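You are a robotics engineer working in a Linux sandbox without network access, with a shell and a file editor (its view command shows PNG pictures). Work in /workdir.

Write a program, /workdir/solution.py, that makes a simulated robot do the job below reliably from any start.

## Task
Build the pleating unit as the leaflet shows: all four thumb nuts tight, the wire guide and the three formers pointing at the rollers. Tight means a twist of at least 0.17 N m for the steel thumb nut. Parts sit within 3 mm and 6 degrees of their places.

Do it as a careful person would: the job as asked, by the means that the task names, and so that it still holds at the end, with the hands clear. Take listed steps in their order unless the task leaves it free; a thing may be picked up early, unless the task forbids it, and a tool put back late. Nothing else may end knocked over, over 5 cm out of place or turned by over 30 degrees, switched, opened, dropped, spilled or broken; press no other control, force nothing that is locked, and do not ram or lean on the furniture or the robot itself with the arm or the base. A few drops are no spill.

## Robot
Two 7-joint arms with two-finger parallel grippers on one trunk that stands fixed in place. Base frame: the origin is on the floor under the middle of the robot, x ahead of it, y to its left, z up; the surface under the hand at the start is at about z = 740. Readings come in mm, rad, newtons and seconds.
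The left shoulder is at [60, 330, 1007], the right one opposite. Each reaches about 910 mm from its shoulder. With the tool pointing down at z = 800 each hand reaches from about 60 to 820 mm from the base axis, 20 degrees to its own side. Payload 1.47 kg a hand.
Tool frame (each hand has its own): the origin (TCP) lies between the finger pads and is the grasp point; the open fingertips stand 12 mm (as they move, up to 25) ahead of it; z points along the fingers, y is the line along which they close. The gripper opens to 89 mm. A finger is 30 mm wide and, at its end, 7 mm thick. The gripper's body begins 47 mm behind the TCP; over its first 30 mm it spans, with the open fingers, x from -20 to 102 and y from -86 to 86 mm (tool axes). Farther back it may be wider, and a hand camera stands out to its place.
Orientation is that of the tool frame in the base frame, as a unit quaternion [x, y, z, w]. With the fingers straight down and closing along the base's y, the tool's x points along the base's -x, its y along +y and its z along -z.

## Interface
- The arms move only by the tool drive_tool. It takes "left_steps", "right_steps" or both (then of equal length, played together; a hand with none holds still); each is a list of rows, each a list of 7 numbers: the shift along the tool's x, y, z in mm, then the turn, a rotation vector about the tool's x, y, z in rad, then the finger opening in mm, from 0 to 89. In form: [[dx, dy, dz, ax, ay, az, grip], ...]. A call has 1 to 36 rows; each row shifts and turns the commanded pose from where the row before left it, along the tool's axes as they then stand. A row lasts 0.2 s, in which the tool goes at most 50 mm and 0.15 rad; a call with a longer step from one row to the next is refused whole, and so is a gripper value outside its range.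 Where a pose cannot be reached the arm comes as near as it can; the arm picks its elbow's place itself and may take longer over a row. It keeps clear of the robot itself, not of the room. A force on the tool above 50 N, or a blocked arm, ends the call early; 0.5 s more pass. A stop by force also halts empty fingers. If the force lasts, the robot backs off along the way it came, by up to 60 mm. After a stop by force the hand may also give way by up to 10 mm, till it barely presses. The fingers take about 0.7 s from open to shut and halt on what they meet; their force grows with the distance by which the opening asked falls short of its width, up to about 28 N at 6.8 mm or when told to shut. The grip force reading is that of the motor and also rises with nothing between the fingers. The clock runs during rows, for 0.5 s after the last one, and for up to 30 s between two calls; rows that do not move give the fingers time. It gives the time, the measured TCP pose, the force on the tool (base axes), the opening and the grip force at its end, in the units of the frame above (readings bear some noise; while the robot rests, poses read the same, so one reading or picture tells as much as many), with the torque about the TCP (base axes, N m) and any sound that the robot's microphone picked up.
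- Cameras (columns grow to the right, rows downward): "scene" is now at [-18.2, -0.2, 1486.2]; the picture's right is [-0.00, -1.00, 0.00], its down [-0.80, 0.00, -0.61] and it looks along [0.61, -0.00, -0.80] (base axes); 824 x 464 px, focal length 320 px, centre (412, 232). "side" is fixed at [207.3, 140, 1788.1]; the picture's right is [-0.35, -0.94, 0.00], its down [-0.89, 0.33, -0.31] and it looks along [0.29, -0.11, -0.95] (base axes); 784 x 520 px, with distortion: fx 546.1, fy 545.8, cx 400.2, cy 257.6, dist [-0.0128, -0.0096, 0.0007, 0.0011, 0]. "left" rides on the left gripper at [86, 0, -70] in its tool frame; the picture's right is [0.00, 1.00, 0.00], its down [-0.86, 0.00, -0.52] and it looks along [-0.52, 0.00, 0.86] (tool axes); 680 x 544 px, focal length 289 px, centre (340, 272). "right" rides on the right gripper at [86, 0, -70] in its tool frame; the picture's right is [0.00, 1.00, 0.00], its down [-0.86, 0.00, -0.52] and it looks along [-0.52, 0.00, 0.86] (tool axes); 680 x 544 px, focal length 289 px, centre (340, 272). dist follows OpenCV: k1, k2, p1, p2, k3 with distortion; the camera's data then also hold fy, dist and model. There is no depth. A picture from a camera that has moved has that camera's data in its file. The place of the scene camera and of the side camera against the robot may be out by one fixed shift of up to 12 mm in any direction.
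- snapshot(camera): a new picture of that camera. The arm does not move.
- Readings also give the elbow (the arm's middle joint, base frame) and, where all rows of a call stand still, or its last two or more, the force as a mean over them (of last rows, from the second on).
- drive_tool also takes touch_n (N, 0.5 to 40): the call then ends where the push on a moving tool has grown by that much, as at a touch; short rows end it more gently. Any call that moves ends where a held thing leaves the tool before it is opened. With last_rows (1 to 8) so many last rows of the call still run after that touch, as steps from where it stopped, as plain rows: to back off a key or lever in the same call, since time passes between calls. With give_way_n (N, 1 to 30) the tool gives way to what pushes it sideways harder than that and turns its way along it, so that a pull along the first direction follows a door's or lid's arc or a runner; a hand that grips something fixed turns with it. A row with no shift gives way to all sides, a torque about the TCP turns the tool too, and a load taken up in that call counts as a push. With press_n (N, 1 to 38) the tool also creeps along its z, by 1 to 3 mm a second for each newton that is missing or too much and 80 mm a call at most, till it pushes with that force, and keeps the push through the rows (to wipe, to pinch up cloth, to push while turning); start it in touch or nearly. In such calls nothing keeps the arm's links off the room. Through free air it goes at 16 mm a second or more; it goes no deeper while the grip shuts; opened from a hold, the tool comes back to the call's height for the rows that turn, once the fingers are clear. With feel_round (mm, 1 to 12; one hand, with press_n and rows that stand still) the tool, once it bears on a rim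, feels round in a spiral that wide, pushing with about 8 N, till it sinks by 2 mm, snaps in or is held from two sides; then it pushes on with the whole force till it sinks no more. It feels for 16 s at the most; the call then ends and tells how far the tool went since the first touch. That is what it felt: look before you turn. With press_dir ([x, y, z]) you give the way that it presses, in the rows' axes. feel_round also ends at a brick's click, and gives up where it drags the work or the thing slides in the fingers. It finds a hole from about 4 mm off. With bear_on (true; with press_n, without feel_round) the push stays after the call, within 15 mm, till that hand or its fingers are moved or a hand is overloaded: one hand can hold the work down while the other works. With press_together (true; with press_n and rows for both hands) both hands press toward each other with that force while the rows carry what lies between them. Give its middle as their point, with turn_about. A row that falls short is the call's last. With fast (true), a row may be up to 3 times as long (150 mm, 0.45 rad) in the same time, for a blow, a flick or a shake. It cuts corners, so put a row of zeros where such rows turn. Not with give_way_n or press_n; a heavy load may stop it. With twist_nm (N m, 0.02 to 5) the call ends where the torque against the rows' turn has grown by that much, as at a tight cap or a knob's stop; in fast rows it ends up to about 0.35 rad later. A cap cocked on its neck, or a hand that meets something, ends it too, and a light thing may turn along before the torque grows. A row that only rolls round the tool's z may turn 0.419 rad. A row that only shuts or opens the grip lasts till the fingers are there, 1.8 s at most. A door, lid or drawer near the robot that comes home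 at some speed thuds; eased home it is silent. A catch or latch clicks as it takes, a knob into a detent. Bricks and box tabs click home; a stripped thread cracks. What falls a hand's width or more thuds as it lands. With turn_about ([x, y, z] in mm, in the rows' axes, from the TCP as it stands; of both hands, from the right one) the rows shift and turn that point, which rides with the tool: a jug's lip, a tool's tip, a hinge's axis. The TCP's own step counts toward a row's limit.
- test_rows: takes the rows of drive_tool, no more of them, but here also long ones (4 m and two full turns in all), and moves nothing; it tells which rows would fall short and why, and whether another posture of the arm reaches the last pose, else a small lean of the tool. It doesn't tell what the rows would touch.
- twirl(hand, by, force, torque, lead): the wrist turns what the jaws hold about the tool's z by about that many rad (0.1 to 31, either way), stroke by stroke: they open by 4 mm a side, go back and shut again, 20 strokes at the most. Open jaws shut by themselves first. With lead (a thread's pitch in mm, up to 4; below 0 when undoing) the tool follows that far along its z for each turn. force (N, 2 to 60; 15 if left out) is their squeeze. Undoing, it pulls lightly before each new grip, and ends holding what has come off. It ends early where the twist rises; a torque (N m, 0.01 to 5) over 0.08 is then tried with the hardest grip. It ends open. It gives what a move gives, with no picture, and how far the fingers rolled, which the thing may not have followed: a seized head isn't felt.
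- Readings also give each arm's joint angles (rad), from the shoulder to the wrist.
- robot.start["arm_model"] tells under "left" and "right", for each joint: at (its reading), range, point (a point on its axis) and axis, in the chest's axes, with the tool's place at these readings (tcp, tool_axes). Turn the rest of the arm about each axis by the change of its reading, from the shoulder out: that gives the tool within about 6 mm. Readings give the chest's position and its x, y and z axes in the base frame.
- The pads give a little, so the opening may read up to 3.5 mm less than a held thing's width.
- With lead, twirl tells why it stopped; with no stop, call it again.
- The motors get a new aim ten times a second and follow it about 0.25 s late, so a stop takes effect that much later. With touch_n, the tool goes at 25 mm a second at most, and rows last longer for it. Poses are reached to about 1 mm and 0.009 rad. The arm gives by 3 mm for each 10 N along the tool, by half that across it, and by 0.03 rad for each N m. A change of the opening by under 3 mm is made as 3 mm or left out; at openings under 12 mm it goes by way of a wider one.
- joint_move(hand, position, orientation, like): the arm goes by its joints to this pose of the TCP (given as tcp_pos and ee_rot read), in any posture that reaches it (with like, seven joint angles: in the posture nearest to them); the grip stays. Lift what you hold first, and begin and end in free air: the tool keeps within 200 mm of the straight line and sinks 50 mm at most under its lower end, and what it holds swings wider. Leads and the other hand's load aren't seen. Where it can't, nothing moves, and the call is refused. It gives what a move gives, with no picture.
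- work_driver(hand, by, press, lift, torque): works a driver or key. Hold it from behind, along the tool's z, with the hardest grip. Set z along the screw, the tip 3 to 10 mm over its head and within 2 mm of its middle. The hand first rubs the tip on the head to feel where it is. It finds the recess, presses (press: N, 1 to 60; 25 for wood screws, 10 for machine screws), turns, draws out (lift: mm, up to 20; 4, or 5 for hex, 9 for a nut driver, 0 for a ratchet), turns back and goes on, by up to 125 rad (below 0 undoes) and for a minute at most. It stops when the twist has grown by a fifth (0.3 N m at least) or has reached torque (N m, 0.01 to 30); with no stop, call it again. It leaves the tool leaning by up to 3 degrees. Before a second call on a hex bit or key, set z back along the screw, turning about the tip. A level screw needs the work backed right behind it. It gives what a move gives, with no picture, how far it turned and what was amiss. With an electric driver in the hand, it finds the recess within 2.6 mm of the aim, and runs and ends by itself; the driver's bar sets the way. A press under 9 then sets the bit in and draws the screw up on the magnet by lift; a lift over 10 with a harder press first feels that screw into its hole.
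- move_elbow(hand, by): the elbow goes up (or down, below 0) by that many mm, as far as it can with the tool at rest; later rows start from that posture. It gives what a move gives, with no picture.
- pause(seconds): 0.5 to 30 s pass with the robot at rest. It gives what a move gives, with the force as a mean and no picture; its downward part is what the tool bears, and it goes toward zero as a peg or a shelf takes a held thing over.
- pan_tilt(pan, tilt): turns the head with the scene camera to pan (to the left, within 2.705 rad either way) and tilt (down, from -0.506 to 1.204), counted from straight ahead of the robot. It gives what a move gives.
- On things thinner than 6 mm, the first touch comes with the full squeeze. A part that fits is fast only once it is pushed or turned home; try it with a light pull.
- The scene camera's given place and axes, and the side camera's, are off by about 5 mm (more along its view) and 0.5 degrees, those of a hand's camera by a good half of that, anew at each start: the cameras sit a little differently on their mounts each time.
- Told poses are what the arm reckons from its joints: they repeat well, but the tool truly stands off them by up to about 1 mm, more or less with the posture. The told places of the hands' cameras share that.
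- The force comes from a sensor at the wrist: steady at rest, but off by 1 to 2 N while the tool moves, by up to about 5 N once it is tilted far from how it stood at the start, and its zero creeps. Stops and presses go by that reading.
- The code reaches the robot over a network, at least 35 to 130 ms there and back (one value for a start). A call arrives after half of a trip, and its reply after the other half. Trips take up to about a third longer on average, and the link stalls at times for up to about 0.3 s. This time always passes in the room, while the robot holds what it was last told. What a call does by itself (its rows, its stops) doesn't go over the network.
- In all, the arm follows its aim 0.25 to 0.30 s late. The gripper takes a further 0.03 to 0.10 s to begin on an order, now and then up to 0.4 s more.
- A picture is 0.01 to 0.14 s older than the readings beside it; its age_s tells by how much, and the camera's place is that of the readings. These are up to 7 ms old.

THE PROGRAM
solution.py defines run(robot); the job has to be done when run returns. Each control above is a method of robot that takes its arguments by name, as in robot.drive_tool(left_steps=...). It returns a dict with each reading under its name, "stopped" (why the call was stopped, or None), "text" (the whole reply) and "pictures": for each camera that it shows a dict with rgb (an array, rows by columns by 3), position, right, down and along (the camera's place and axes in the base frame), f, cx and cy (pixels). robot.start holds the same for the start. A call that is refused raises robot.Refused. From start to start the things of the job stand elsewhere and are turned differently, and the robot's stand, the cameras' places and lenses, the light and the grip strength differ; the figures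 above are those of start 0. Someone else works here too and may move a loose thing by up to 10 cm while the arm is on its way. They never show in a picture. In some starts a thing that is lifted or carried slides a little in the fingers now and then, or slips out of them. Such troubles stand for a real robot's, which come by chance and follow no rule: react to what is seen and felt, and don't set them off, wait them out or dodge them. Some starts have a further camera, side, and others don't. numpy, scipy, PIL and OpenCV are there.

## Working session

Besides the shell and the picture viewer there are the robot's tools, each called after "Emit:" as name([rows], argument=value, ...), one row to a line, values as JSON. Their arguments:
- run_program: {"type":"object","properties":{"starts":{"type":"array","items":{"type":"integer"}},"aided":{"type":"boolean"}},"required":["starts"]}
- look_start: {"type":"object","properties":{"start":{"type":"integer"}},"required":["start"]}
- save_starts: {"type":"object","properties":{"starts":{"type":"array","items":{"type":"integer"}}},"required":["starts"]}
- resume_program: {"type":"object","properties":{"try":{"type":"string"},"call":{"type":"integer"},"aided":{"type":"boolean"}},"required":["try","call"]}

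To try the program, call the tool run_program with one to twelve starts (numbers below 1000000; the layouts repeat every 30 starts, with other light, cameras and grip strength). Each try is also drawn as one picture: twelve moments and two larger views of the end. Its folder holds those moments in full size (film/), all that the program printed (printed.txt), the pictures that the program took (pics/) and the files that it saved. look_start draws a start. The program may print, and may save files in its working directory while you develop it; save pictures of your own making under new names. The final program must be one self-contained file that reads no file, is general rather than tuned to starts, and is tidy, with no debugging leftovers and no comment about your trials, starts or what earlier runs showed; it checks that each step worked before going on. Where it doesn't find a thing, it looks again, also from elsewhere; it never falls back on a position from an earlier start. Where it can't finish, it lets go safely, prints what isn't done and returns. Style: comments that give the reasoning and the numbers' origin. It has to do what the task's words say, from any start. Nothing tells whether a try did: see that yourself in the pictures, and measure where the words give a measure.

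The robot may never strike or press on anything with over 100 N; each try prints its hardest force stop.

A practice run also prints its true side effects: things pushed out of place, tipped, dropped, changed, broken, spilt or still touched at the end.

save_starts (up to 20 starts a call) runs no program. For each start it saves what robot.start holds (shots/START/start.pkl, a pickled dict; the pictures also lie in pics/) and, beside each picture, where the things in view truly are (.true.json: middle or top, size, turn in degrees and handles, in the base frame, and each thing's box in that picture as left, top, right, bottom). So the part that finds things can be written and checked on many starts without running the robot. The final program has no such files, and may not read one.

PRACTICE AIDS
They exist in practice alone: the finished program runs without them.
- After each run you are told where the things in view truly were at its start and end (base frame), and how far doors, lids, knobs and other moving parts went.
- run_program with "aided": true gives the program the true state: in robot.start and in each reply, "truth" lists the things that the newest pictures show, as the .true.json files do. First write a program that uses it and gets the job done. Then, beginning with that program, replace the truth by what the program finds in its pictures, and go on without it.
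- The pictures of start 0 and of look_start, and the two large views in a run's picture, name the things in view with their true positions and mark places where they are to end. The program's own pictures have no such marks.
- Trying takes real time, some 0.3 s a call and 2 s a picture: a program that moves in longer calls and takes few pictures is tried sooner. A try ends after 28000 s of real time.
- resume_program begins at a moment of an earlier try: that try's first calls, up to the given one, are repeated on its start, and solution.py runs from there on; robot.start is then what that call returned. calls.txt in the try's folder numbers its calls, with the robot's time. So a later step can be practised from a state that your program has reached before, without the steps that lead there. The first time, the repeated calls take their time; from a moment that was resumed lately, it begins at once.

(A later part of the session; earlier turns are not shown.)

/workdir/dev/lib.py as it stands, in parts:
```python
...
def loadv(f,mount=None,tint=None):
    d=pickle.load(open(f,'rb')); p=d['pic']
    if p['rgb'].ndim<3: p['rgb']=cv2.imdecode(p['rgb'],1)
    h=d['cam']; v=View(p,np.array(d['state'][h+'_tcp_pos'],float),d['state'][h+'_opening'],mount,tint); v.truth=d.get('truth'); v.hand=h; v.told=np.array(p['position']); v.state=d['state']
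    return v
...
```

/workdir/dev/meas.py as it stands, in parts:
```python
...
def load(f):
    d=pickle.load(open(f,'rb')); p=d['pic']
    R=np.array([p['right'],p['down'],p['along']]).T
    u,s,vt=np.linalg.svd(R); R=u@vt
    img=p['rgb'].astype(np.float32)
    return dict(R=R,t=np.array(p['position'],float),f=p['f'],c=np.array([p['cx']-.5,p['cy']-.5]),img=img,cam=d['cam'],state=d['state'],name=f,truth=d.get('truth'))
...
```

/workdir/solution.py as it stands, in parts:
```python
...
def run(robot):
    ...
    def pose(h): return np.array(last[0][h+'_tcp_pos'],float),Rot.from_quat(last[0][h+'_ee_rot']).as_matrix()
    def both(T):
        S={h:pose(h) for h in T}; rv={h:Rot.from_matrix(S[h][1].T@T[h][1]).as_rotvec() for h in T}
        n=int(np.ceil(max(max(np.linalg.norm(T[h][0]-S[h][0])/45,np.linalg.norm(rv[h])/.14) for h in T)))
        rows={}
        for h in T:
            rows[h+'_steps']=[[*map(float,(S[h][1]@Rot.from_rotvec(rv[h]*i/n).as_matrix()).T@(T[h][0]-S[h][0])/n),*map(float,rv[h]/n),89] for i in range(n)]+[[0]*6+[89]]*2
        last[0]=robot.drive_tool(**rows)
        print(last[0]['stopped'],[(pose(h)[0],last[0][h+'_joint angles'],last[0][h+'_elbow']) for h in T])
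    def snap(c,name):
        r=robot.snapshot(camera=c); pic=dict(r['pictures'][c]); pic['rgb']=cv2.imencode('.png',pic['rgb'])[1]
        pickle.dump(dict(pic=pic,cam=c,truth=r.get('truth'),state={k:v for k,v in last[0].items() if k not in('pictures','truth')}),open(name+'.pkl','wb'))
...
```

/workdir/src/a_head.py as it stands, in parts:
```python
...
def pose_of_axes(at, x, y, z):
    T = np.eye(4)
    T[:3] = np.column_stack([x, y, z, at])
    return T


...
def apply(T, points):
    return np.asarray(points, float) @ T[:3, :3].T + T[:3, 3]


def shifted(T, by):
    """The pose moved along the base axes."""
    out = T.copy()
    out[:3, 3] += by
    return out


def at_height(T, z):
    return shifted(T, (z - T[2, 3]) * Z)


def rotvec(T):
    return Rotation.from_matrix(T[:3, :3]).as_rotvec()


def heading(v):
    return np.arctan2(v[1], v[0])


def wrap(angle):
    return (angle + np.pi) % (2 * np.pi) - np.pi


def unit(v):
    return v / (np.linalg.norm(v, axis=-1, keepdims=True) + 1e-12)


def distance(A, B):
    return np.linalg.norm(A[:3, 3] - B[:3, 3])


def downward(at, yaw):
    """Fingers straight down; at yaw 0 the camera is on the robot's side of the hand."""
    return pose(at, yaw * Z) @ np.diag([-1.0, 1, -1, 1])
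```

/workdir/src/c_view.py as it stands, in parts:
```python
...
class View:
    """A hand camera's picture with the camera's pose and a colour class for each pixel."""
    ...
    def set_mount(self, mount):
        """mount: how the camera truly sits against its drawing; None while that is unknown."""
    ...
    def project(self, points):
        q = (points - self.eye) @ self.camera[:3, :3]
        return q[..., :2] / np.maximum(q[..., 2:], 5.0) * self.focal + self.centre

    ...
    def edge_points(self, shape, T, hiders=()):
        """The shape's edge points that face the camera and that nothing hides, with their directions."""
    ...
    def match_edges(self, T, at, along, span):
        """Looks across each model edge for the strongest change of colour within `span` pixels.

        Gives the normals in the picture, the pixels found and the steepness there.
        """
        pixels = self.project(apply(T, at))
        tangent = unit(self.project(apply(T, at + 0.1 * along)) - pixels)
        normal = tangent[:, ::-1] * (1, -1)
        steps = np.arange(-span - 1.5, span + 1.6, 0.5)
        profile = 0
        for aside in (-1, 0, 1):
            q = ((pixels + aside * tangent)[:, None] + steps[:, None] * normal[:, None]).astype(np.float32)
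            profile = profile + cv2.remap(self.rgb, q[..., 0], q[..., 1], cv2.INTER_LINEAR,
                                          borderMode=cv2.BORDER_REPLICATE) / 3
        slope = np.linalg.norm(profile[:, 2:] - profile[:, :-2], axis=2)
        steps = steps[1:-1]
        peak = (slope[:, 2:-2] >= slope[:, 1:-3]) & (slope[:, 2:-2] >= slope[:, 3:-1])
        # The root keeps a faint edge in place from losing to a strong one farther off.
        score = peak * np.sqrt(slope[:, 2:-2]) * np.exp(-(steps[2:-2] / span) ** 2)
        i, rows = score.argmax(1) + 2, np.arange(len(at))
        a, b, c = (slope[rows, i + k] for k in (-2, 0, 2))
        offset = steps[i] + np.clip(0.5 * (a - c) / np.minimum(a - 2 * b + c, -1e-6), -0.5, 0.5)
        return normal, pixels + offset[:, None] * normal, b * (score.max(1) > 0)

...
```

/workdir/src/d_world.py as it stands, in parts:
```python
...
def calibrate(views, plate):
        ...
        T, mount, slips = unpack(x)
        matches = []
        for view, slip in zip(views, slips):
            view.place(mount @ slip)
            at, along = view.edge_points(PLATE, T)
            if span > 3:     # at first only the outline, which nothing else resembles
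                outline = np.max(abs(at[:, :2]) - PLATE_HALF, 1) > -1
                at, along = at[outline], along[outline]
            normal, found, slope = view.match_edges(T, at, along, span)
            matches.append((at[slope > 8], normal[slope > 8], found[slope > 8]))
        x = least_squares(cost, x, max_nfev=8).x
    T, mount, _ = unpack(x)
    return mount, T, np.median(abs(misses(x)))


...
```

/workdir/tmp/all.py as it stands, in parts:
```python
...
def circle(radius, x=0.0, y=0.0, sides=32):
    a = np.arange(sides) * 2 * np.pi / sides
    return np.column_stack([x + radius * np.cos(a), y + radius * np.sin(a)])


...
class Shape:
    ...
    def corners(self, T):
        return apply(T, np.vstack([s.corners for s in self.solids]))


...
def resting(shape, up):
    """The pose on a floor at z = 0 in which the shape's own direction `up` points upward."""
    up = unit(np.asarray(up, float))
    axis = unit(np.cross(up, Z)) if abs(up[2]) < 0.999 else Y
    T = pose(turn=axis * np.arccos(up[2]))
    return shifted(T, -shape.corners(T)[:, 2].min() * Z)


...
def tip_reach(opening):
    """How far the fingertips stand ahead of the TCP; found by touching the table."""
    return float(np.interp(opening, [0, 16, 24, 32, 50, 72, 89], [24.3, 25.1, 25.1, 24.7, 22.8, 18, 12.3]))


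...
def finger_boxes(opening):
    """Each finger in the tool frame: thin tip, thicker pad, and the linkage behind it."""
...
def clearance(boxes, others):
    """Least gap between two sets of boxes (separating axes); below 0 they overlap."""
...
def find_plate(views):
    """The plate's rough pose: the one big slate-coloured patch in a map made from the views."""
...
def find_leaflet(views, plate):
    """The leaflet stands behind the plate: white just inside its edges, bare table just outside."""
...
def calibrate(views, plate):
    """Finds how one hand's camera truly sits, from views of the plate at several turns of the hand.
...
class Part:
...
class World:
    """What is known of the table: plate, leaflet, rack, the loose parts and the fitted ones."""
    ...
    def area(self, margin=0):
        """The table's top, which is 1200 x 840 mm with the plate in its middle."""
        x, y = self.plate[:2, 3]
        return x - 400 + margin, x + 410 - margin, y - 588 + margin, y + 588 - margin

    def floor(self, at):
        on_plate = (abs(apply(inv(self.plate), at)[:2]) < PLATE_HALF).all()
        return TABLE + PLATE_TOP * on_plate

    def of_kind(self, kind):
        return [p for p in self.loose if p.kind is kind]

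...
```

```bash
cd /workdir; cat > src/e_hand.py <<'E'
# ---------------------------------------------------------------- moving a hand

TRAVEL = TABLE + 160         # TCP height at which fingers and a held part clear the studs by 20 mm
WIDE = 89.0


class Trouble(Exception):
    """A step did not work; the job puts things in order and tries again."""


def between(A, B, share):
    """The pose that share of the way from A to B."""
    T = A @ pose(turn=share * rotvec(inv(A) @ B))
    T[:3, 3] = A[:3, 3] + share * (B[:3, 3] - A[:3, 3])
    return T


def lean_and_yaw(T):
    """A tool pose as a lean (rotation vector, level) from fingers-down, and the yaw before that lean."""
    axis = np.cross(-Z, T[:3, 2])
    lean = unit(axis) * np.arctan2(np.linalg.norm(axis), -T[2, 2])
    return lean, heading(-(pose(turn=-lean) @ T)[:3, 0])


def hand_boxes(T, opening):
    return [(T @ B, half) for B, half in finger_boxes(opening) + BODY_BOXES]


class Hand:
    def __init__(self, robot, side, state):
        self.robot, self.side, self.sign = robot, side, SIDES[side]
        self.state = state       # the latest readings, shared by both hands
        self.shoulder = np.add(state["chest position"], robot.start["arm_model"][side]["point"][0])
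        self.aim = self.tool     # the commanded pose, which rows start from
        self.grip = WIDE
        self.mount = self.tint = self.plate = None
        self.held = self.hold = None     # the part in the fingers, and its pose in the tool frame
        self.parked = False

    def read(self, name):
        return self.state[f"{self.side}_{name}"]

    @property
    def tool(self):
        return pose(self.read("tcp_pos"), Rotation.from_quat(self.read("ee_rot")).as_rotvec())

    # ---- what the arm can do

    def bearing(self, T):
        """Direction from the shoulder to the wrist."""
        return heading(apply(T, (0, 0, -247)) - self.shoulder)

    def last_joint(self, T):
        """Joint 7 with the elbow up: it is at its end (3.05) when the camera faces the elbow."""
        return wrap(self.sign * (lean_and_yaw(T)[1] - self.bearing(T)) - np.pi)

    def spare_reach(self, T):
        """From the arm model: the wrist lies 247 mm behind the TCP and 76 mm aside, 649 mm out at most."""
        x, y, z = apply(inv(T), self.shoulder)
        return 649 - np.hypot(np.hypot(x, y) - 76, z + 247)

    def reaches(self, T):
        outward = unit((T[:3, 3] - self.shoulder)[:2])
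        return (self.spare_reach(T) > 5 and abs(self.last_joint(T)) < 2.55 and T[:2, 2] @ outward > -0.45
                and np.linalg.norm((apply(T, (0, 0, -247)) - self.shoulder)[:2]) > 240)

    def sweep(self, start, goal, joint, step):
        """Poses along a straight way; the hand turns the way that keeps joint 7 (now `joint`) in range."""
        (lean0, yaw0), (lean1, yaw1) = lean_and_yaw(start), lean_and_yaw(goal)
        joint = joint + wrap(self.last_joint(start) - joint)
        turn = self.sign * (self.last_joint(goal) - joint) + wrap(self.bearing(goal) - self.bearing(start))
        turn += wrap(yaw1 - yaw0 - turn)
        if abs(wrap(turn)) < 0.1:
            turn = wrap(turn)
        # A row may go 50 mm and turn 0.15 rad; easing in and out peaks at 1.5 times the mean pace.
        count = max(distance(start, goal) / step, (abs(turn) + np.linalg.norm(lean1 - lean0)) / 0.14)
        count = int(1.5 * count) + 1
        t = np.arange(1, count + 1) / count
        return [shifted(pose(turn=lean0 + s * (lean1 - lean0)) @ downward((0, 0, 0), yaw0 + s * turn),
                        start[:3, 3] + s * (goal[:3, 3] - start[:3, 3])) for s in t * t * (3 - 2 * t)]

    def route(self, goals, step=48):
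        poses, joint = [self.aim], self.read("joint angles")[6]
        for goal in goals:
            poses += self.sweep(poses[-1], goal, joint, step)
            joint = self.last_joint(goal)
        return poses[1:]

    # ---- commands

    def call(self, control, **arguments):
        reply = getattr(self.robot, control)(**arguments)
        self.state.update({k: v for k, v in reply.items() if k != "pictures"})
        return reply["stopped"]

    def follow(self, poses, rest=0, **options):
        """Drives through the poses, a row each. Gives why it was stopped, or None."""
        poses = list(poses) + [poses[-1]] * rest
        for first in range(0, len(poses), 36):
            batch = poses[first:first + 36]
            steps = [inv(A) @ B for A, B in zip([self.aim] + batch, batch)]
            rows = [[*np.round(S[:3, 3], 4).tolist(), *np.round(rotvec(S), 6).tolist(), self.grip] for S in steps]
            stopped = self.call("drive_tool", **{f"{self.side}_steps": rows}, **options)
            self.parked = False
            if stopped or distance(batch[-1], self.tool) > 6:
                self.aim = self.tool
                if self.held and self.read("opening") < 6:
                    self.held = None
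                    raise Trouble("the part slipped out of the fingers")
                return stopped or "fell short"
            self.aim = batch[-1]
        # The commanded pose isn't told; where the tool stands keeps the reckoning from drifting.
        self.aim = between(self.aim, self.tool, 0.3)
        return None

    def go(self, *goals, rest=1):
        """A move through free air."""
        stopped = self.follow(self.route(goals), rest)
        if stopped:
            raise Trouble(f"the {self.side} hand was stopped on its way: {stopped}")

    def line(self, goal, step):
        count = int(np.ceil(max(distance(self.aim, goal) / step, np.linalg.norm(rotvec(inv(self.aim) @ goal)) / 0.1, 1)))
        return [between(self.aim, goal, (i + 1) / count) for i in range(count)]

    def creep(self, by, force, step=5.0):
        """Shifts the hand slowly till it is there or touches. Gives how much of the way is left."""
        goal = shifted(self.aim, by)
        end = self.tool[:3, 3] + by
        stopped = self.follow(self.line(goal, step), touch_n=force)
        return max(0.01, (end - self.tool[:3, 3]) @ unit(by)) if stopped else 0.0

    def settle(self, goal, point):
        """Brings a point of the tool frame to its goal as exactly as the arm allows.

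        The arm leaves out moves under about 1 mm, so each correction is made as a small detour.
        """
        for attempt in range(6):
            miss = apply(goal, point) - apply(self.tool, point)
            turn = np.linalg.norm(rotvec(inv(goal) @ self.tool))
            if np.linalg.norm(miss[:2]) < 0.25 + 0.06 * attempt and abs(miss[2]) < 1.2 and turn < 0.012:
                break
            end = self.aim @ inv(self.tool) @ goal if turn >= 0.012 else shifted(self.aim, miss)
            detour = shifted(end, (2.5, 2.5, 2.5))
            if self.follow(self.line(detour, 10) + [detour, end], rest=2):
                raise Trouble("the hand was stopped while lining up")

    def set_grip(self, opening):
        self.grip = float(np.clip(opening, 0, WIDE))
        self.call("drive_tool", **{f"{self.side}_steps": [[0, 0, 0, 0, 0, 0, self.grip]]})

    def straighten_up(self, goal):
        """Goes to a pose high in the air with the elbow up and joint 7 away from its ends."""
        like = [-self.sign * self.bearing(goal), -0.3, 0, 2.2, 0, 1.3, self.last_joint(goal)]
        try:
            self.call("joint_move", hand=self.side, position=goal[:3, 3].tolist(), like=[float(q) for q in like],
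                      orientation=Rotation.from_matrix(goal[:3, :3]).as_quat().tolist())
        except self.robot.Refused:
            self.follow(self.route([goal]))
        self.aim = self.tool

    def snap(self):
        picture = self.robot.snapshot(camera=self.side)["pictures"][self.side]
        return View(picture, self.tool[:3, 3], max(self.read("opening"), 0), self.mount, self.tint)


E
cat > src/f_plan.py <<'E'
# ---------------------------------------------------------------- choosing grips

@dataclass(eq=False)
class Seat:
    """A part's place in the unit, in the plate's frame."""
    kind: Kind
    T: np.ndarray
    entry: float             # how far over its seat the part's underside meets the stud or peg
    name: str


def build_order():
    """The leaflet's steps. Within a step the order is free."""
    ends = {"left": STUD_Y, "right": -STUD_Y}
    crosswise = np.pi / 2 * Z

    def saddles(kind, foot, height):
        return [Seat(kind, pose((NIP_X, y, PLATE_TOP + foot + height / 2), crosswise),
                     STUD_TOP - PLATE_TOP - foot, f"{side} {kind.name}") for side, y in ends.items()]

    def roller(kind, axis):
        # The journals (10 mm thick) have to pass between the studs from their tops on.
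        return [Seat(kind, pose((NIP_X, 0, PLATE_TOP + axis), crosswise), STUD_TOP - PLATE_TOP - axis + 5, kind.name)]

    nuts = [Seat(NUT, pose((x, y, PLATE_TOP + 77)), STUD_TOP - PLATE_TOP - 70, f"{row} {side} thumb nut")
            for row, x in zip(("near", "far"), STUD_X) for side, y in ends.items()]
    formers = [[Seat(kind, pose((PEG_X, y, PLATE_TOP), -crosswise), PEG_TOP - PLATE_TOP, kind.name)]
               for kind, y in ((PURPLE_FORMER, -66), (GREEN_FORMER, -22), (YELLOW_FORMER, 22), (WIRE_GUIDE, 66))]
    return [saddles(GOLD_SADDLE, 0, 22), roller(BARE_ROLLER, 22), saddles(BLACK_SADDLE, 22, 32),
            roller(RED_ROLLER, 54), saddles(BLUE_SADDLE, 54, 16), nuts, *formers]


@dataclass
class Grip:
    G: np.ndarray            # the tool's pose in the part's frame
    width: float
    cost: float
    square: bool             # the pads lie flat on the part, so its pose in the hand is known


def grips_for(kind):
    """All ways to pinch a kind's main solid: closing axis, lean about it, depth and sideways offset."""
    centre, half = kind.shape.solids[0].box
    half = abs(centre[:3, :3]) @ half
    closing = {"saddle": ((0, 0), (1, 1.5), (2, 1.5)), "former": ((0, 0), (1, 1.5), (2, 1.5)),
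               "roller": ((1, 0),), "nut": ((0, 0),)}[kind.family]
    grips = []
    for axis, cost in closing:
        width = 2 * half[axis] + (kind.family == "former" and axis == 2) * 3
        # Points of the pinched face; on a round part, of the line that the pads touch.
        extent = half * (np.arange(3) != axis) * {"nut": (0, 0, 1), "roller": (1, 0, 0)}.get(kind.family, 1)
        face = np.stack(np.meshgrid(*(np.linspace(-e, e, int(e) + 1) for e in extent)), -1).reshape(-1, 3)
        home = -Z if axis != 2 else -X
        for y in (np.eye(3)[axis], -np.eye(3)[axis]):
            for lean in np.radians(np.arange(-180, 180, 7.5)):
                z = pose(turn=lean * y)[:3, :3] @ home
                x = np.cross(y, z)
                for aside in (0,) if kind.family == "roller" else (0, -7, 7):
                    under = face[abs(face @ x - aside) < 13]
                    if not len(under):
                        continue
                    first = (under @ z).min()
                    # Depth of the pads past the first point they cover. 13 mm holds well.
                    for depth in (9, 11) if kind.family == "roller" else (18, 13, 11, 9, 7):
                        at = centre[:3, 3] + aside * x + (first + depth - tip_reach(width)) * z
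                        price = cost + 0.4 * bool(aside) + 0.15 * max(0, 13 - depth) + 0.01 * abs(18 - depth)
                        grips.append(Grip(pose_of_axes(at, x, y, z), width, price, True))
                        if kind.family == "former" and not aside and depth == 13:
                            # Far away, a lean across the pads may be the only one that gains reach.
                            for roll in (-0.26, -0.13, 0.13, 0.26):
                                about = pose((0, 0, tip_reach(width) - 6))
                                G = grips[-1].G if grips[-1].square else pose_of_axes(at, x, y, z)
                                grips.append(Grip(G @ about @ pose(turn=roll * X) @ inv(about), width,
                                                  price + 3 + 8 * abs(roll), False))
    return grips


def same_poses(kind, T):
    """The poses that a part at T may be taken to have, each with the cost of gripping it so."""
    if kind is NUT:
        return [(T @ flip @ pose(turn=a * Z), 0) for flip in HALF_TURNS[::2] for a in np.arange(0, np.pi, np.pi / 12)]
    if kind.family == "roller":
        return [(T @ pose(turn=a * X), 0) for a in np.radians(np.arange(-52.5, 53, 7.5))]
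    return [(T, 0)]


@dataclass
class Plan:
    hand: Hand
    part: Part
    grip: Grip
    G: np.ndarray            # the tool's pose in the frame of the part as it lies
    opening: float           # of the fingers on their way in
    cost: float
    seat: Seat = None        # where it goes: a seat, or a spot on the table
    goal: np.ndarray = None  # the tool's pose there, for a seat in the plate's frame
    drop: float = 0.0        # how far over its seat the part has to be let go


class Planner:
    def __init__(self, world, hands):
        self.world, self.hands = world, hands
        self.grips = {kind.name: grips_for(kind) for kind in KINDS}
        self.failed = []         # (hand, tool pose) of grips that didn't work

    def room(self, tool, openings, obstacles, floor):
        """Least gap round the hand, down at the part and on its straight way there."""
        boxes = [b for opening in openings for b in hand_boxes(tool, opening)]
        lowest = min(B[2, 3] - abs(B[2, :3]) @ half for B, half in boxes)
        if lowest < floor + 2.3:
            return -1.0
        gap = clearance(boxes, obstacles)
        if gap > 0:
            way = [b for back in (20, 45, 75, 110) for b in hand_boxes(tool @ pose((0, 0, -back)), max(openings))]
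            gap = min(gap, clearance(way, obstacles))
        return gap

    def pick_room(self, part, tool, width, opening):
        obstacles = self.world.obstacles(but=part)
        gap = self.room(tool, (width, opening), obstacles, self.world.floor(part.T[:3, 3]))
        own = clearance(hand_boxes(tool, width + 5), part.boxes()[1:] if part.kind.family == "former" else [])
        return gap if own > 0 else -1.0

    def picks(self, part, hands=None):
        """Ways to take the part up, cheapest first; room round the hand isn't checked yet."""
        grips = self.grips[part.kind.name]
        G = np.array([g.G for g in grips])
        plans = []
        for T, _ in same_poses(part.kind, part.T):
            tools = T @ G
            lean = np.arccos(np.clip(-tools[:, 2, 2], -1, 1))
            # The camera stands out on the tool's +x side and mustn't be leant toward the table.
            usable = (lean < 1.2) & (tools[:, 2, 0] > -0.5) & ((abs(tools[:, 2, 1]) < 0.3) | (part.kind.family == "roller"))
            for i in np.flatnonzero(usable):
                own_lean = np.arccos(np.clip(-grips[i].G[2, 2], -1, 1))
                if part.kind.family == "roller" and own_lean > 0.55:
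                    continue
                for hand in hands or self.hands:
                    if hand.spare_reach(tools[i]) > 5:
                        cost = grips[i].cost + 3 * lean[i] + 3 * own_lean * (part.kind.family == "roller")
                        cost += 0.15 * abs(hand.last_joint(tools[i])) + 0.3 * (hand.spare_reach(tools[i]) < 20)
                        cost += 2 * sum(h is hand and distance(F, tools[i]) < 12 and
                                        np.linalg.norm(rotvec(inv(F) @ tools[i])) < 0.3 for h, F in self.failed)
                        plans.append(Plan(hand, part, grips[i], inv(part.T) @ tools[i], 0, cost))
        return sorted(plans, key=lambda p: p.cost)

    def can_pick(self, plan):
        """Checks reach and room, and sets the opening: as wide as there is room for."""
        tool = plan.part.T @ plan.G
        if not (plan.hand.reaches(tool) and plan.hand.reaches(backed_off(tool))):
            return False
        for spare, needed in ((18, 4.0), (11, 2.5), (7, 1.5)):
            plan.opening = min(WIDE, plan.grip.width + spare)
            if self.pick_room(plan.part, tool, plan.grip.width, plan.opening) > needed:
                return True
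        return False

    def can_seat(self, plan, seat):
        """Checks that the hand can bring the part to the seat in this grip, and notes how."""
        kind, hand, grip = seat.kind, plan.hand, plan.grip
        if not grip.square:
            return False
        if kind is NUT:      # it is turned about the tool's z, so it must be held on that axis
            if np.linalg.norm(grip.G[:2, 3]) > 0.1 or grip.G[2, 2] > -0.999:
                return False
            goals = [seat.T @ pose(turn=a * Z) @ grip.G for a in (np.pi / 2, -np.pi / 2)]
            goals = [g for g in goals if g[0, 0] > 0]
        else:
            goals = [seat.T @ twin @ grip.G for twin in kind.twins]
        plate, obstacles = self.world.plate, self.world.obstacles(but=plan.part)
        for goal in sorted(goals, key=lambda g: abs(hand.last_joint(plate @ g))):
            tool = plate @ goal
            if tool[2, 2] > -0.85 or not (hand.reaches(tool) and hand.reaches(shifted(tool, (seat.entry + 14) * Z))):
                continue
            # A saddle slides down its studs by itself, so it may be let go a little early.
            for drop in (0, 2, 4, 6) if kind.family == "saddle" else (0,):
                if self.room(shifted(tool, drop * Z), (grip.width + 7,), obstacles, TABLE + PLATE_TOP) > 1.2:
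                    plan.seat, plan.goal, plan.drop = seat, goal, drop
                    return True
        return False

    def direct(self, parts, seats, hands=None):
        """The best way to take one of the parts straight to one of the seats, or None."""
        best, tried = None, {}
        for plan in sorted((p for part in parts for p in self.picks(part, hands)), key=lambda p: p.cost):
            if plan.cost > (best.cost if best else 3.6):
                break
            key = (plan.hand.side, id(plan.grip))
            if key not in tried:
                near = sorted(seats, key=lambda s: -plan.hand.sign * s.T[1, 3])
                tried[key] = any(self.can_seat(plan, seat) for seat in near) and (plan.seat, plan.goal, plan.drop)
            if tried[key] and self.can_pick(plan):
                plan.seat, plan.goal, plan.drop = tried[key]
                plan.cost += 0.1 * plan.drop + 0.4 * (plan.opening < min(WIDE, plan.grip.width + 12))
                if best is None or plan.cost < best.cost:
                    best = plan
        return best

    def spots(self, part, towards):
        """Free places on the table in easy reach, the roomiest and nearest first."""
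        x0, x1, y0, y1 = self.world.area(90)
        x, y = np.meshgrid(np.arange(max(x0, 340), 640, 25), np.arange(max(y0, -430), min(y1, 430), 25))
        grid = np.column_stack([x.ravel(), y.ravel(), np.full(x.size, TABLE + 8)])
        free = np.min([np.linalg.norm(np.maximum(abs(apply(inv(B), grid)) - half, 0), axis=1)
                       for B, half in self.world.obstacles(but=part)], 0)
        size = np.linalg.norm(part.kind.shape.corners(np.eye(4))[:, :2], axis=1).max()
        cost = (np.linalg.norm(grid - towards, axis=1) + 0.3 * np.linalg.norm(grid - part.T[:3, 3], axis=1)
                - 6 * np.minimum(free - size, 35))
        order = [i for i in np.argsort(cost) if free[i] > min(size, 60) + 8]
        kept = []
        for i in order:
            if all(np.linalg.norm(grid[i] - k) > 45 for k in kept):
                kept.append(grid[i] * (1, 1, 0) + TABLE * Z)
        return kept

    def put_downs(self, plan, up, towards):
        """Poses of the part on the table, with its own direction `up` upward, that this grip allows."""
        part, hand, shape = plan.part, plan.hand, plan.part.kind.shape
        rest, obstacles = resting(shape, up), self.world.obstacles(but=part)
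        if (rest @ plan.G)[2, 2] > -0.35:
            return
        yaws = np.arange(0, 2 * np.pi, np.pi / 6)
        for spot in self.spots(part, towards):
            poses = [pose(spot, yaw * Z) @ rest for yaw in yaws]
            for T in sorted(poses, key=lambda T: abs(hand.last_joint(T @ plan.G))):
                tool = T @ plan.G
                if not (hand.reaches(tool) and hand.reaches(backed_off(tool))):
                    continue
                gap = self.room(tool, (plan.grip.width, min(WIDE, plan.grip.width + 14)), obstacles, TABLE - 0.5)
                if gap == -1.0:
                    return
                if gap > 10 and clearance(shape.boxes(T), obstacles) > 12:
                    yield T

    def relay(self, parts, seats):
        """A way to set a part down where it can be taken to a seat from, turning it over if need be."""
        towards = min(((self.world.plate @ s.T)[:3, 3] for s in seats),
                      key=lambda at: np.linalg.norm(at - parts[0].T[:3, 3]))
        towards = np.array([towards[0] - 180, 0.6 * towards[1], TABLE])
        for plan in sorted((p for part in parts for p in self.picks(part)), key=lambda p: p.cost):
            ups = next_ups(plan)
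            if not ups or not self.can_pick(plan):
                continue
            for up, upright in ups:
                for count, T in enumerate(self.put_downs(plan, up, towards)):
                    if not upright or self.fits_from(plan.part, T, seats):
                        plan.goal = T @ plan.G
                        return plan
                    if count > 40:
                        break
        return None

    def fits_from(self, part, T, seats):
        lying = part.T
        part.T = T
        try:
            plan = self.direct([part], seats)
            return plan is not None and plan.cost < 2.2
        finally:
            part.T = lying


def backed_off(tool):
    """The pose on the tool's own axis from which the hand looks at a part and travels."""
    return tool @ pose((0, 0, -np.clip((TRAVEL - tool[2, 3]) / -tool[2, 2], 0, 150)))


def next_ups(plan):
    """Which of its own directions the part should have upward when set down, and whether that is upright.

    A grip can turn it by a quarter turn about the closing axis.
    """
    part = plan.part
    now, closing = part.T[2, :3], plan.G[:3, 1]
    either_way = part.kind in (NUT, BLACK_SADDLE)
    if part.kind.family == "roller":
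        level = unit(-plan.G[:3, 2] * (0, 1, 1))
        return [(level, True)]
    if now[2] > 0.9 or (either_way and now[2] < -0.9):
        return [(np.sign(now[2]) * Z, True)]
    if abs(closing[2]) > 0.9:        # can't raise its z: only of use to a former on its side
        return [(Y, False)] if part.kind.family == "former" and abs(now[0]) > 0.9 else []
    if now[2] > -0.5:
        return [(Z, True), (-Z, True)][:1 + either_way]
    side = np.round(np.cross(closing, Z))
    return [(up, False) for up in (side, -side) if part.kind.family != "former" or up[1] > -0.5]


E
cat > src/g_job.py <<'E'
# ---------------------------------------------------------------- the job

THREAD_PITCH = 1.25          # M8


class Job:
    def __init__(self, robot):
        self.robot = robot
        state = {k: v for k, v in robot.start.items() if k != "pictures"}
        self.hands = [Hand(robot, side, state) for side in SIDES]
        self.world = self.planner = None

    # ---- getting about

    def park(self, hand):
        """Out of the other hand's way, on its own side."""
        if not hand.parked:
            home = downward((360, 440 * hand.sign, TABLE + 270), hand.sign * np.pi / 2)
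            if self.world is not None:
                self.travel(hand, home, alone=True)
            if self.world is None or abs(hand.read("joint angles")[6] - hand.last_joint(home)) > 0.6:
                hand.straighten_up(home)
            hand.parked = True

    def clear_way(self, hand, poses):
        obstacles = self.world.obstacles()
        for T in poses[::2]:
            boxes = hand_boxes(T, hand.grip if hand.held is None else hand.read("opening"))
            if hand.held is not None:
                boxes += hand.held.kind.shape.boxes(T @ hand.hold)
            if hand.spare_reach(T) < 1 or clearance(boxes, obstacles) < 3:
                return False
        return True

    def travel(self, hand, goal, alone=False, rest=1):
        """From one pose in the air to another: straight, or by way of places nearer the shoulder."""
        for other in self.hands:
            if other is not hand and not alone:
                self.park(other)

        def inward(T, up):
            out = (T[:3, 3] - hand.shoulder) * (1, 1, 0)
            near = shifted(T, -unit(out) * max(0, np.linalg.norm(out) - 560))
            return at_height(near, max(T[2, 3], TRAVEL + up))

        start = hand.aim
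        high = [at_height(T, max(T[2, 3], TRAVEL)) for T in (start, goal)]
        ways = [[], high[:1], high[1:], high, [high[0], inward(start, 0), inward(goal, 0), high[1]],
                [inward(start, 20), inward(goal, 20)], [inward(start, 90), inward(goal, 90)]]
        for way in ways:
            if self.world is None or self.clear_way(hand, hand.route(way + [goal])):
                break
        hand.go(*way, goal, rest=rest)

    def look(self, hand):
        view = hand.snap()
        held = hand.held and Part(hand.held.kind, view.tool @ hand.hold)
        self.world.read(view, held)
        dbg_view(self, hand, view)  #D
        return view

    def lookouts(self):
        """Places to look from, in the order tried. Each view covers about 700 x 400 mm."""
        for x, yaw, rows in ((580, 0.5, (66, 290)), (580, 1.5, (150, 400)), (580, 0.5, (490,)),
                             (420, 1.0, (100, 380)), (660, 0.25, (120, 400)), (420, 0.5, (-30, 200))):
            for hand in self.hands:
                for y in rows:
                    yield hand, downward((x, hand.sign * y, TABLE + 270), hand.sign * yaw * np.pi)

    # ---- finding things

    def survey(self):
        """Finds the plate, calibrates both cameras on it, and lists the parts."""
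        for hand in self.hands:
            self.park(hand)
        views, plate = {hand: [] for hand in self.hands}, None
        for count, (hand, T) in enumerate(self.lookouts(), 1):
            self.travel(hand, T)
            views[hand].append(hand.snap())
            plate = find_plate(sum(views.values(), [])) if count >= 4 else None
            if plate is not None:
                break
        else:
            raise Trouble("the base plate was not found")
        for hand in reversed(self.hands):
            hand.tint = np.median([v.tint for v in views[hand]], 0)
            inward = unit((hand.shoulder - plate[:3, 3]) * (1, 1, 0))
            for yaw, height in ((0.5, 175), (0.85, 200), (1.15, 170), (1.5, 190)):
                T = downward(plate[:3, 3] + 70 * inward + height * Z, hand.sign * yaw * np.pi)
                self.travel(hand, T @ pose((-35, 0, 0)), rest=2)
                views[hand].append(hand.snap())
            hand.mount, hand.plate, miss = calibrate(views[hand], plate)
            dbg("calibrated", hand.side, hand.mount[:3, 3], rotvec(hand.mount) * 1e3, hand.plate[:2, 3], rotvec(hand.plate)[2] * 1e3, miss)  #D
            if miss > 0.5:
                raise Trouble(f"the {hand.side} camera's pictures of the plate don't agree")
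            for view in views[hand]:
                view.set_mount(hand.mount)
        plate = between(self.hands[0].plate, self.hands[1].plate, 0.5)
        views = sorted(sum(views.values(), []), key=lambda v: -v.eye[2])
        self.world = World(plate, find_leaflet(views, plate))
        for view in views:
            self.world.read(view)
        self.planner = Planner(self.world, self.hands)
        dbg_world(self)  #D

    def find(self, kind, count=1):
        """Looks round till that many loose parts of the kind are known."""
        for hand, T in self.lookouts():
            if len(self.world.of_kind(kind)) >= count:
                break
            hand.grip = WIDE
            self.travel(hand, T)
            self.look(hand)
        return self.world.of_kind(kind)

    # ---- taking up and setting down

    def pick(self, plan):
        """Looks again from just over the part, then takes it. False if it has to be planned anew."""
        hand, part = plan.hand, plan.part
        planned = part.T
        hand.grip = plan.opening
        self.travel(hand, backed_off(planned @ plan.G))
        view = self.look(hand)
        if part not in self.world.loose or part.view is not view:
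            dbg("not confirmed", part.kind.name, part in self.world.loose)  #D
            if part in self.world.loose:
                self.world.loose.remove(part)
            return False
        if part.kind is NUT and part.rest == 0:      # its turn is not to be seen, and doesn't matter
            part.T = shifted(planned, part.T[:3, 3] - planned[:3, 3])
        if not self.planner.can_pick(plan):
            dbg("no room after look")  #D
            return False
        tool = part.T @ plan.G
        hand.grip = plan.opening
        near = tool @ pose((0, 0, -48))
        hand.go(backed_off(tool), near) if distance(planned, part.T) > 4 else hand.go(near)
        hand.aim = between(hand.aim, hand.tool, 0.5)
        if hand.follow(hand.line(tool, 5), touch_n=7) and distance(hand.tool, tool) > 2.5:
            self.planner.failed.append((hand, tool))
            raise Trouble(f"the fingers met something on their way to the {part.kind.name}")
        hold = inv(hand.tool) @ part.T
        hand.set_grip(0)
        dbg("gripped", part.kind.name, hand.read("opening"), plan.grip.width, (inv(tool) @ hand.tool)[:3, 3], hand.read("wrist_force"))  #D
        if not -4.5 < hand.read("opening") - plan.grip.width < (2 if plan.grip.square else 6):
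            self.planner.failed.append((hand, tool))
            hand.set_grip(plan.opening)
            raise Trouble(f"the fingers did not close properly on the {part.kind.name}")
        # The pads centre the part and square it; along them it stays where it lay.
        hand.hold = inv(plan.G)
        hand.hold[[0, 2], 3] = hold[[0, 2], 3]
        hand.held = part
        self.world.loose.remove(part)
        hand.go(shifted(hand.aim, 20 * Z), shifted(backed_off(tool), 5 * Z), rest=0)
        return True

    def let_go(self, hand, spare):
        hand.set_grip(hand.read("opening") + spare)
        hand.held = None

    def put_down(self, hand, tool):
        """Lowers the held part onto the table by touch, and leaves it there."""
        part = hand.held
        self.travel(hand, backed_off(tool), rest=0)
        hand.go(shifted(tool, 25 * Z))
        if not hand.creep(-18 * Z, 5):
            hand.creep(-14 * Z, 4, step=1.5)
        part.T = tool @ hand.hold
        self.let_go(hand, 15)
        hand.go(backed_off(hand.aim))
        part.rest = int(np.argmax([max(part.T[2, :3] @ w[:3, :3] @ up for w in part.kind.twins) for up in part.kind.ups]))
        if part.kind.family == "roller" or (part.kind is NUT and abs(part.T[2, 2]) > 0.9):
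            part.rest = 0
            part.T = pose(part.T[:3, 3], heading(part.T[:3, 0]) * Z)
        part.stamp = self.world.clock
        self.world.loose.append(part)

    # ---- fitting

    def measure(self, hand, spread):
        """One picture gives both the plate and the held part, so the camera's errors mostly cancel."""
        view = hand.snap()
        kind = hand.held.kind
        fitted = [(p.kind.shape, p.T) for p in self.world.fitted]
        plate, support = view.fit(PLATE, hand.plate, (1, 1, 0, 0, 0, 0.004), spans=(4, 2, 1.5),
                                  hiders=fitted + [(kind.shape, view.tool @ hand.hold)])
        T, quality = view.fit(kind.shape, view.tool @ hand.hold, spread, view.tool, spans=(3, 2, 1.5))
        hold = inv(view.tool) @ T
        dbg("measure", plate[:2, 3] - hand.plate[:2, 3], (rotvec(plate) - rotvec(hand.plate))[2] * 1e3, support, "hold", hold[:3, 3] - hand.hold[:3, 3], rotvec(hold @ inv(hand.hold)) * 1e3, quality)  #D
        dbg_fit(view, [(PLATE, plate), (kind.shape, T)])  #D
        return plate, hold

    def insert(self, plan):
        hand, seat, kind = plan.hand, plan.seat, plan.seat.kind
        seated = plan.goal @ inv(plan.G)
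        seated = plan.goal @ inv(plan.G)
        self.travel(hand, shifted(hand.plate @ plan.goal, (seat.entry + 12) * Z), rest=2)
        plate, hold = self.measure(hand, (0.7, 0.3, 0.4, 0.002, 0.01, 0.002))
        hand.hold = hold
        goal = plate @ seated @ inv(hold)
        point = apply(hold, (0, 0, 0))
        hand.settle(shifted(goal, (seat.entry + 4) * Z), point)
        dbg("settled", apply(hand.tool, point) - apply(goal, point), rotvec(hand.tool @ inv(goal)) * 1e3)  #D
        height = lambda: (hand.tool @ hold)[2, 3] - (plate @ seated)[2, 3]
        if kind is NUT:
            left = hand.creep(-(height() - seat.entry + 8) * Z, 4, step=1)
            dbg("nut down", left, height() - seat.entry, hand.read("wrist_force"))  #D
            for _ in range(6):
                hand.call("twirl", hand=hand.side, by=31, lead=THREAD_PITCH, torque=0.3, force=15)
                dbg("twirl", height(), hand.state["stopped"], hand.state["text"][-500:])  #D
                if hand.state["stopped"] or height() < 1:
                    break
            hand.aim = hand.tool
            hand.grip = hand.read("opening")
            hand.held = None
        else:
            left = hand.creep(-(height() - seat.entry + 6) * Z, 5, step=1)
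            dbg("entered", left, height() - seat.entry, hand.read("wrist_force"))  #D
            if not left:
                if height() > plan.drop + 6:
                    left = hand.creep(-(height() - plan.drop - 5) * Z, 10)
                    dbg("down", left, height(), hand.read("wrist_force"))  #D
                left = hand.creep(-(height() - plan.drop + (0 if plan.drop else 3)) * Z, 6, step=1)
                dbg("home", left, height(), hand.read("wrist_force"))  #D
            self.let_go(hand, 8)
        hand.go(at_height(hand.aim, TRAVEL))
        self.world.fitted.append(Part(kind, self.world.plate @ seated))
        dbg_truth(self, hand, seat)  #D

    def work(self, seats):
        """One move toward filling one of the seats."""
        kind = seats[0].kind
        parts = self.find(kind, len(seats))
        if not parts:
            raise Trouble(f"no {kind.name} is to be seen")
        plan = self.planner.direct(parts, seats) or self.planner.relay(parts, seats)
        if plan is None:
            raise Trouble(f"there is no way to grip the {kind.name}")
        dbg_plan(plan)  #D
        if self.pick(plan):
            if plan.seat:
                self.insert(plan)
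                seats.remove(plan.seat)
            else:
                self.put_down(plan.hand, plan.goal)

    def build(self):
        self.survey()
        if STOP_AFTER_SURVEY: return  #D
        for seats in build_order():
            for _ in range(3 * len(seats)):
                if seats:
                    self.work(seats)
        for hand in self.hands:
            self.park(hand)


def run(robot):
    Job(robot).build()
E
cat > dev/hook.py <<'E'

# ======== development only
import pickle, traceback, time as _time
np.set_printoptions(suppress=True, precision=2, linewidth=220)
STOP_AFTER_SURVEY = False
_LOG = None
_REC = None
def dbg(*a):
    a = [round(float(x), 2) if isinstance(x, (float, np.floating)) else x for x in a]
    print(f"[{_REC.n} t={_REC.t:.0f}]" if _REC else "", *a, file=_LOG, flush=True)
def dbg_world(job):
    dbg("plate", job.world.plate[:2, 3], "leaflet", job.world.leaflet[:2, 3], "rack", None if job.world.rack is None else job.world.rack[:2, 3], "n", len(job.world.loose))
def dbg_view(job, hand, view): pass
def dbg_fit(view, items):
    if _REC is None or _REC.replay: return
    im = np.clip(cv2.resize(view.rgb, None, fx=2, fy=2, interpolation=cv2.INTER_CUBIC) * 1.2, 0, 255).astype(np.uint8)
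    for shape, T in items:
        at, _ = view.edge_points(shape, T)
        for u in (view.project(apply(T, at)) + .5) * 2 - .5: cv2.circle(im, tuple(np.round(u).astype(int).tolist()), 1, (255, 0, 255), -1)
    cv2.imwrite(f"fit{_REC.n:03d}.jpg", im[:, :, ::-1])
def dbg_plan(p):
    t = p.part.T @ p.G
    dbg("PLAN", p.part.kind.name, p.part.T[:3, 3].round(), "rest", p.part.rest, p.hand.side, "w", p.grip.width, "open", p.opening, "lean", np.degrees(np.arccos(min(1, -t[2, 2]))), "G", p.grip.G[:3, 3], "cost", p.cost, "->", p.seat.name if p.seat else p.goal[:3, 3].round(), "drop", p.drop)
def dbg_truth(job, hand, seat): pass
class Recorder:
    replay = False
    def __init__(s, r):
        s.r = r; s.start = r.start; s.Refused = r.Refused; s.n = 0; s.t = 0; s.f = open("rec.pkl", "wb")
        pickle.dump({k: v for k, v in r.start.items() if k != "pictures"}, s.f)
    def __getattr__(s, name):
        def call(**k):
            s.n += 1
            try: out = getattr(s.r, name)(**k)
            except s.Refused as e:
                dbg("REFUSED", name, str(e)[:300]); pickle.dump((name, k, str(e)), s.f); raise
            s.t = out.get("time", s.t)
            rec = dict(out); rec["pictures"] = {c: {**p, "rgb": None} for c, p in out.get("pictures", {}).items()}
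            pickle.dump((name, k, rec), s.f); s.f.flush()
            if out.get("stopped") and "as much as was asked" not in out["stopped"]: dbg("STOP", name, out["stopped"][:260])
            return out
        return call
_run = run
def run(robot):
    global _LOG, _REC
    _LOG = open("log.txt", "w"); _REC = Recorder(robot); t0 = _time.process_time()
    try: _run(_REC)
    except Exception:
        dbg(traceback.format_exc()); print("EXC", traceback.format_exc()[-300:])
    dbg("cpu", _time.process_time() - t0)
E
cat > dev/build.py <<'E'
import glob,sys
src=''.join(open(f).read() for f in sorted(glob.glob('/workdir/src/*.py')))
if 'final' in sys.argv:
    src=''.join(l for l in src.splitlines(True) if not l.rstrip().endswith('#D'))
else:
    src+=open('/workdir/dev/hook.py').read()
    for a in sys.argv[1:]: src+='\n'+a+'\n'
compile(src,'solution.py','exec'); open('/workdir/solution.py','w').write(src); print(len(src.splitlines()),'lines')
E
python dev/build.py
```

```text
1549 lines
```

Emit:
run_program(starts=[3], aided=true)

```text
start 3: the program ran to its end; ended at 37 s after 19 calls; force stops 0; side effects: none; picture: runs/008_start3/film.png
truly, at the start (base frame, mm): gold saddle middle [594.0, 379.0, 751.0], turned -23.0 degrees; gold saddle middle [629.0, -291.0, 751.0], turned 98.0 degrees; bare metal roller middle [680.0, 457.0, 764.0], turned -78.0 degrees; black saddle middle [493.0, 445.0, 756.0], turned -140.0 degrees; black saddle middle [369.0, 27.0, 756.0], turned 47.0 degrees; red rubber roller middle [746.0, 471.0, 764.0], turned -78.0 degrees; blue saddle middle [441.0, 233.0, 748.0], turned -5.0 degrees; blue saddle middle [432.0, -77.0, 748.0], turned -114.0 degrees; orange wire guide middle [698.0, -171.0,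 761.0], turned -88.0 degrees; yellow pleat former middle [610.0, -100.0, 758.0], turned 80.0 degrees; green pleat former middle [586.0, -161.0, 756.0], turned -75.0 degrees; purple pleat former middle [695.0, -102.0, 755.0], turned -107.0 degrees; steel thumb nut middle [487.0, 32.0, 747.0], turned 21.0 degrees; steel thumb nut middle [604.0, -43.0, 747.0], turned -54.0 degrees; steel thumb nut middle [523.0, -49.0, 747.0], turned 162.0 degrees; steel thumb nut middle [497.0, -211.0, 747.0], turned -179.0 degrees
truly, at the end (base frame, mm): gold saddle middle [594.0, 379.0, 751.0], turned -23.0 degrees; gold saddle middle [629.0, -291.0, 751.0], turned 98.0 degrees; bare metal roller middle [680.0, 457.0, 764.0], turned -78.0 degrees; black saddle middle [493.0, 445.0, 756.0], turned -140.0 degrees; black saddle middle [369.0, 27.0, 756.0], turned 47.0 degrees; red rubber roller middle [746.0, 471.0, 764.0], turned -78.0 degrees; blue saddle middle [441.0, 233.0, 748.0], turned -5.0 degrees; blue saddle middle [432.0, -77.0, 748.0], turned -114.0 degrees; orange wire guide middle [698.0, -171.0, 761.0], turned -88.0 degrees; yellow pleat former middle [610.0, -100.0, 758.0], turned 80.0 degrees; green pleat former middle [586.0, -161.0, 756.0], turned -75.0 degrees; purple pleat former middle [695.0, -102.0, 755.0], turned -107.0 degrees; steel thumb nut middle [487.0, 32.0, 747.0], turned 21.0 degrees; steel thumb nut middle [604.0, -43.0, 747.0], turned -54.0 degrees; steel thumb nut middle [523.0, -49.0, 747.0], turned 162.0 degrees; steel thumb nut middle [497.0, -211.0, 747.0], turned -179.0 degrees
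EXC ^^^^^^^^^^^^^^^^^^^
                                  borderMode=cv2.BORDER_REPLICATE) / 3
                                  ^^^^^^^^^^^^^^^^^^^^^^^^^^^^^^^^
cv2.error: OpenCV(4.12.0) /io/opencv/modules/imgproc/src/imgwarp.cpp:1703: error: (-215:Assertion failed) !_map1.empty() in function 'remap'
```

```bash
cd /workdir; ls runs/008_start3 runs/008_start3/pics; head -20 runs/008_start3/calls.txt | cut -c1-150; python - <<'E'
s=open('src/d_world.py').read()
s=s.replace('''            normal, found, slope = view.match_edges(T, at, along, span)
            matches.append(''','''            normal, found, slope = view.match_edges(T, at, along, span)
            matches.append(''')
open('src/d_world.py','w').write(s)
s=open('src/c_view.py').read()
s=s.replace('''        pixels = self.project(apply(T, at))
        tangent =''','''        if not len(at):
            return np.zeros((0, 2)), np.zeros((0, 2)), np.zeros(0)
        pixels = self.project(apply(T, at))
        tangent =''')
open('src/c_view.py','w').write(s)
E
cat >> dev/lib.py <<'E'
import os
exec(open('/workdir/dev/hook.py').read())
_LOG=sys.stdout
def records(run):
    f=open(f'/workdir/runs/{run}/rec.pkl','rb'); start=pickle.load(f); out=[]
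    while True:
        try: out.append(pickle.load(f))
        except EOFError: break
    files=sorted(glob.glob(f'/workdir/runs/{run}/pics/*.png')); files=[x for x in files if not os.path.basename(x).startswith('000')]
    snaps=[r for r in out if r[0]=='snapshot']
    assert len(files)==len(snaps),(len(files),len(snaps))
    for r,x in zip(snaps,files): r[2]['file']=x
    return start,out
class Done(BaseException): pass
class Replay:
    replay=True
    class Refused(Exception): pass
    def __init__(s,run,stop=None):
        global _REC
        s.start,s.rec=records(run); s.n=0; s.t=0; s.stop=stop; s.truth={}; _REC=s
    def __getattr__(s,name):
        def call(**k):
            if s.n>=len(s.rec) or s.n==s.stop: raise Done('end')
            nm,kk,r=s.rec[s.n]
            if nm!=name or set(k)!=set(kk) or kk.get('camera')!=k.get('camera'): raise Done(f'diverged at {s.n}: {nm} vs {name}')
            s.n+=1
            if isinstance(r,str): raise s.Refused(r)
            s.t=r.get('time',s.t)
            for x in r.get('truth') or []: s.truth[x['name'],tuple(x['centre'])]=x
            if name=='snapshot':
                r=dict(r); r['pictures']={c:{**p,'rgb':cv2.imread(r['file'])[:,:,::-1].copy()} for c,p in r['pictures'].items()}
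            return r
        return call
def replay(run,stop=None):
    R=Replay(run,stop); job=Job(R)
    try: job.build()
    except Done as e: print('replay:',e)
    return job,R
def snapviews(run,job=None):
    start,rec=records(run); st=dict(start); out={}
    for n,(nm,k,r) in enumerate(rec,1):
        if isinstance(r,str): continue
        if nm=='snapshot':
            h=k['camera']; H=job and [x for x in job.hands if x.side==h][0]
            out[n]=(lambda r=r,h=h,p=st[h+'_tcp_pos'],o=st[h+'_opening'],H=H: View({**r['pictures'][h],'rgb':cv2.imread(r['file'])[:,:,::-1].copy()},np.array(p,float),max(o,0),H and H.mount,H and H.tint))
        else: st.update(r)
    return out
E
python dev/build.py; cat runs/008_start3/log.txt | head -20
```

```text
runs/008_start3:
calls.txt
film
film.png
log.txt
pics
printed.txt
rec.pkl
solution.py

runs/008_start3/pics:
000_left.json
000_left.png
000_right.json
000_right.png
000_scene.json
000_scene.png
000_side.json
000_side.png
006_left.json
006_left.png
008_left.json
008_left.png
012_right.json
012_right.png
014_right.json
014_right.png
017_right.json
017_right.png
019_right.json
019_right.png
022_right.json
022_right.png
024_right.json
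024_right.png
1 6.1 s joint_move
2 8.2 s joint_move
3 11.8 s drive_tool
4 11.9 s snapshot
5 14.3 s drive_tool
6 14.4 s snapshot
7 16.1 s joint_move
8 19.8 s drive_tool
9 19.9 s snapshot
10 22.4 s drive_tool
11 22.5 s snapshot
12 26.1 s drive_tool
13 26.2 s snapshot
14 29.6 s drive_tool
15 29.8 s snapshot
16 33.0 s drive_tool
17 33.1 s snapshot
18 36.6 s drive_tool
19 36.7 s snapshot
1551 lines
[19 t=37] Traceback (most recent call last):
  File "solution.py", line 1546, in run
    try: _run(_REC)
         ~~~~^^^^^^
  File "solution.py", line 1500, in run
    Job(robot).build()
    ~~~~~~~~~~~~~~~~^^
  File "solution.py", line 1489, in build
    self.survey()
    ~~~~~~~~~~~^^
  File "solution.py", line 1332, in survey
    hand.mount, hand.plate, miss = calibrate(views[hand], plate)
                                   ~~~~~~~~~^^^^^^^^^^^^^^^^^^^^
  File "solution.py", line 643, in calibrate
    normal, found, slope = view.match_edges(T, at, along, span)
                           ~~~~~~~~~~~~~~~~^^^^^^^^^^^^^^^^^^^^
  File "solution.py", line 433, in match_edges
    profile = profile + cv2.remap(self.rgb, q[..., 0], q[..., 1], cv2.INTER_LINEAR,
                        ~~~~~~~~~^^^^^^^^^^^^^^^^^^^^^^^^^^^^^^^^^^^^^^^^^^^^^^^^^^
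                                  borderMode=cv2.BORDER_REPLICATE) / 3
```

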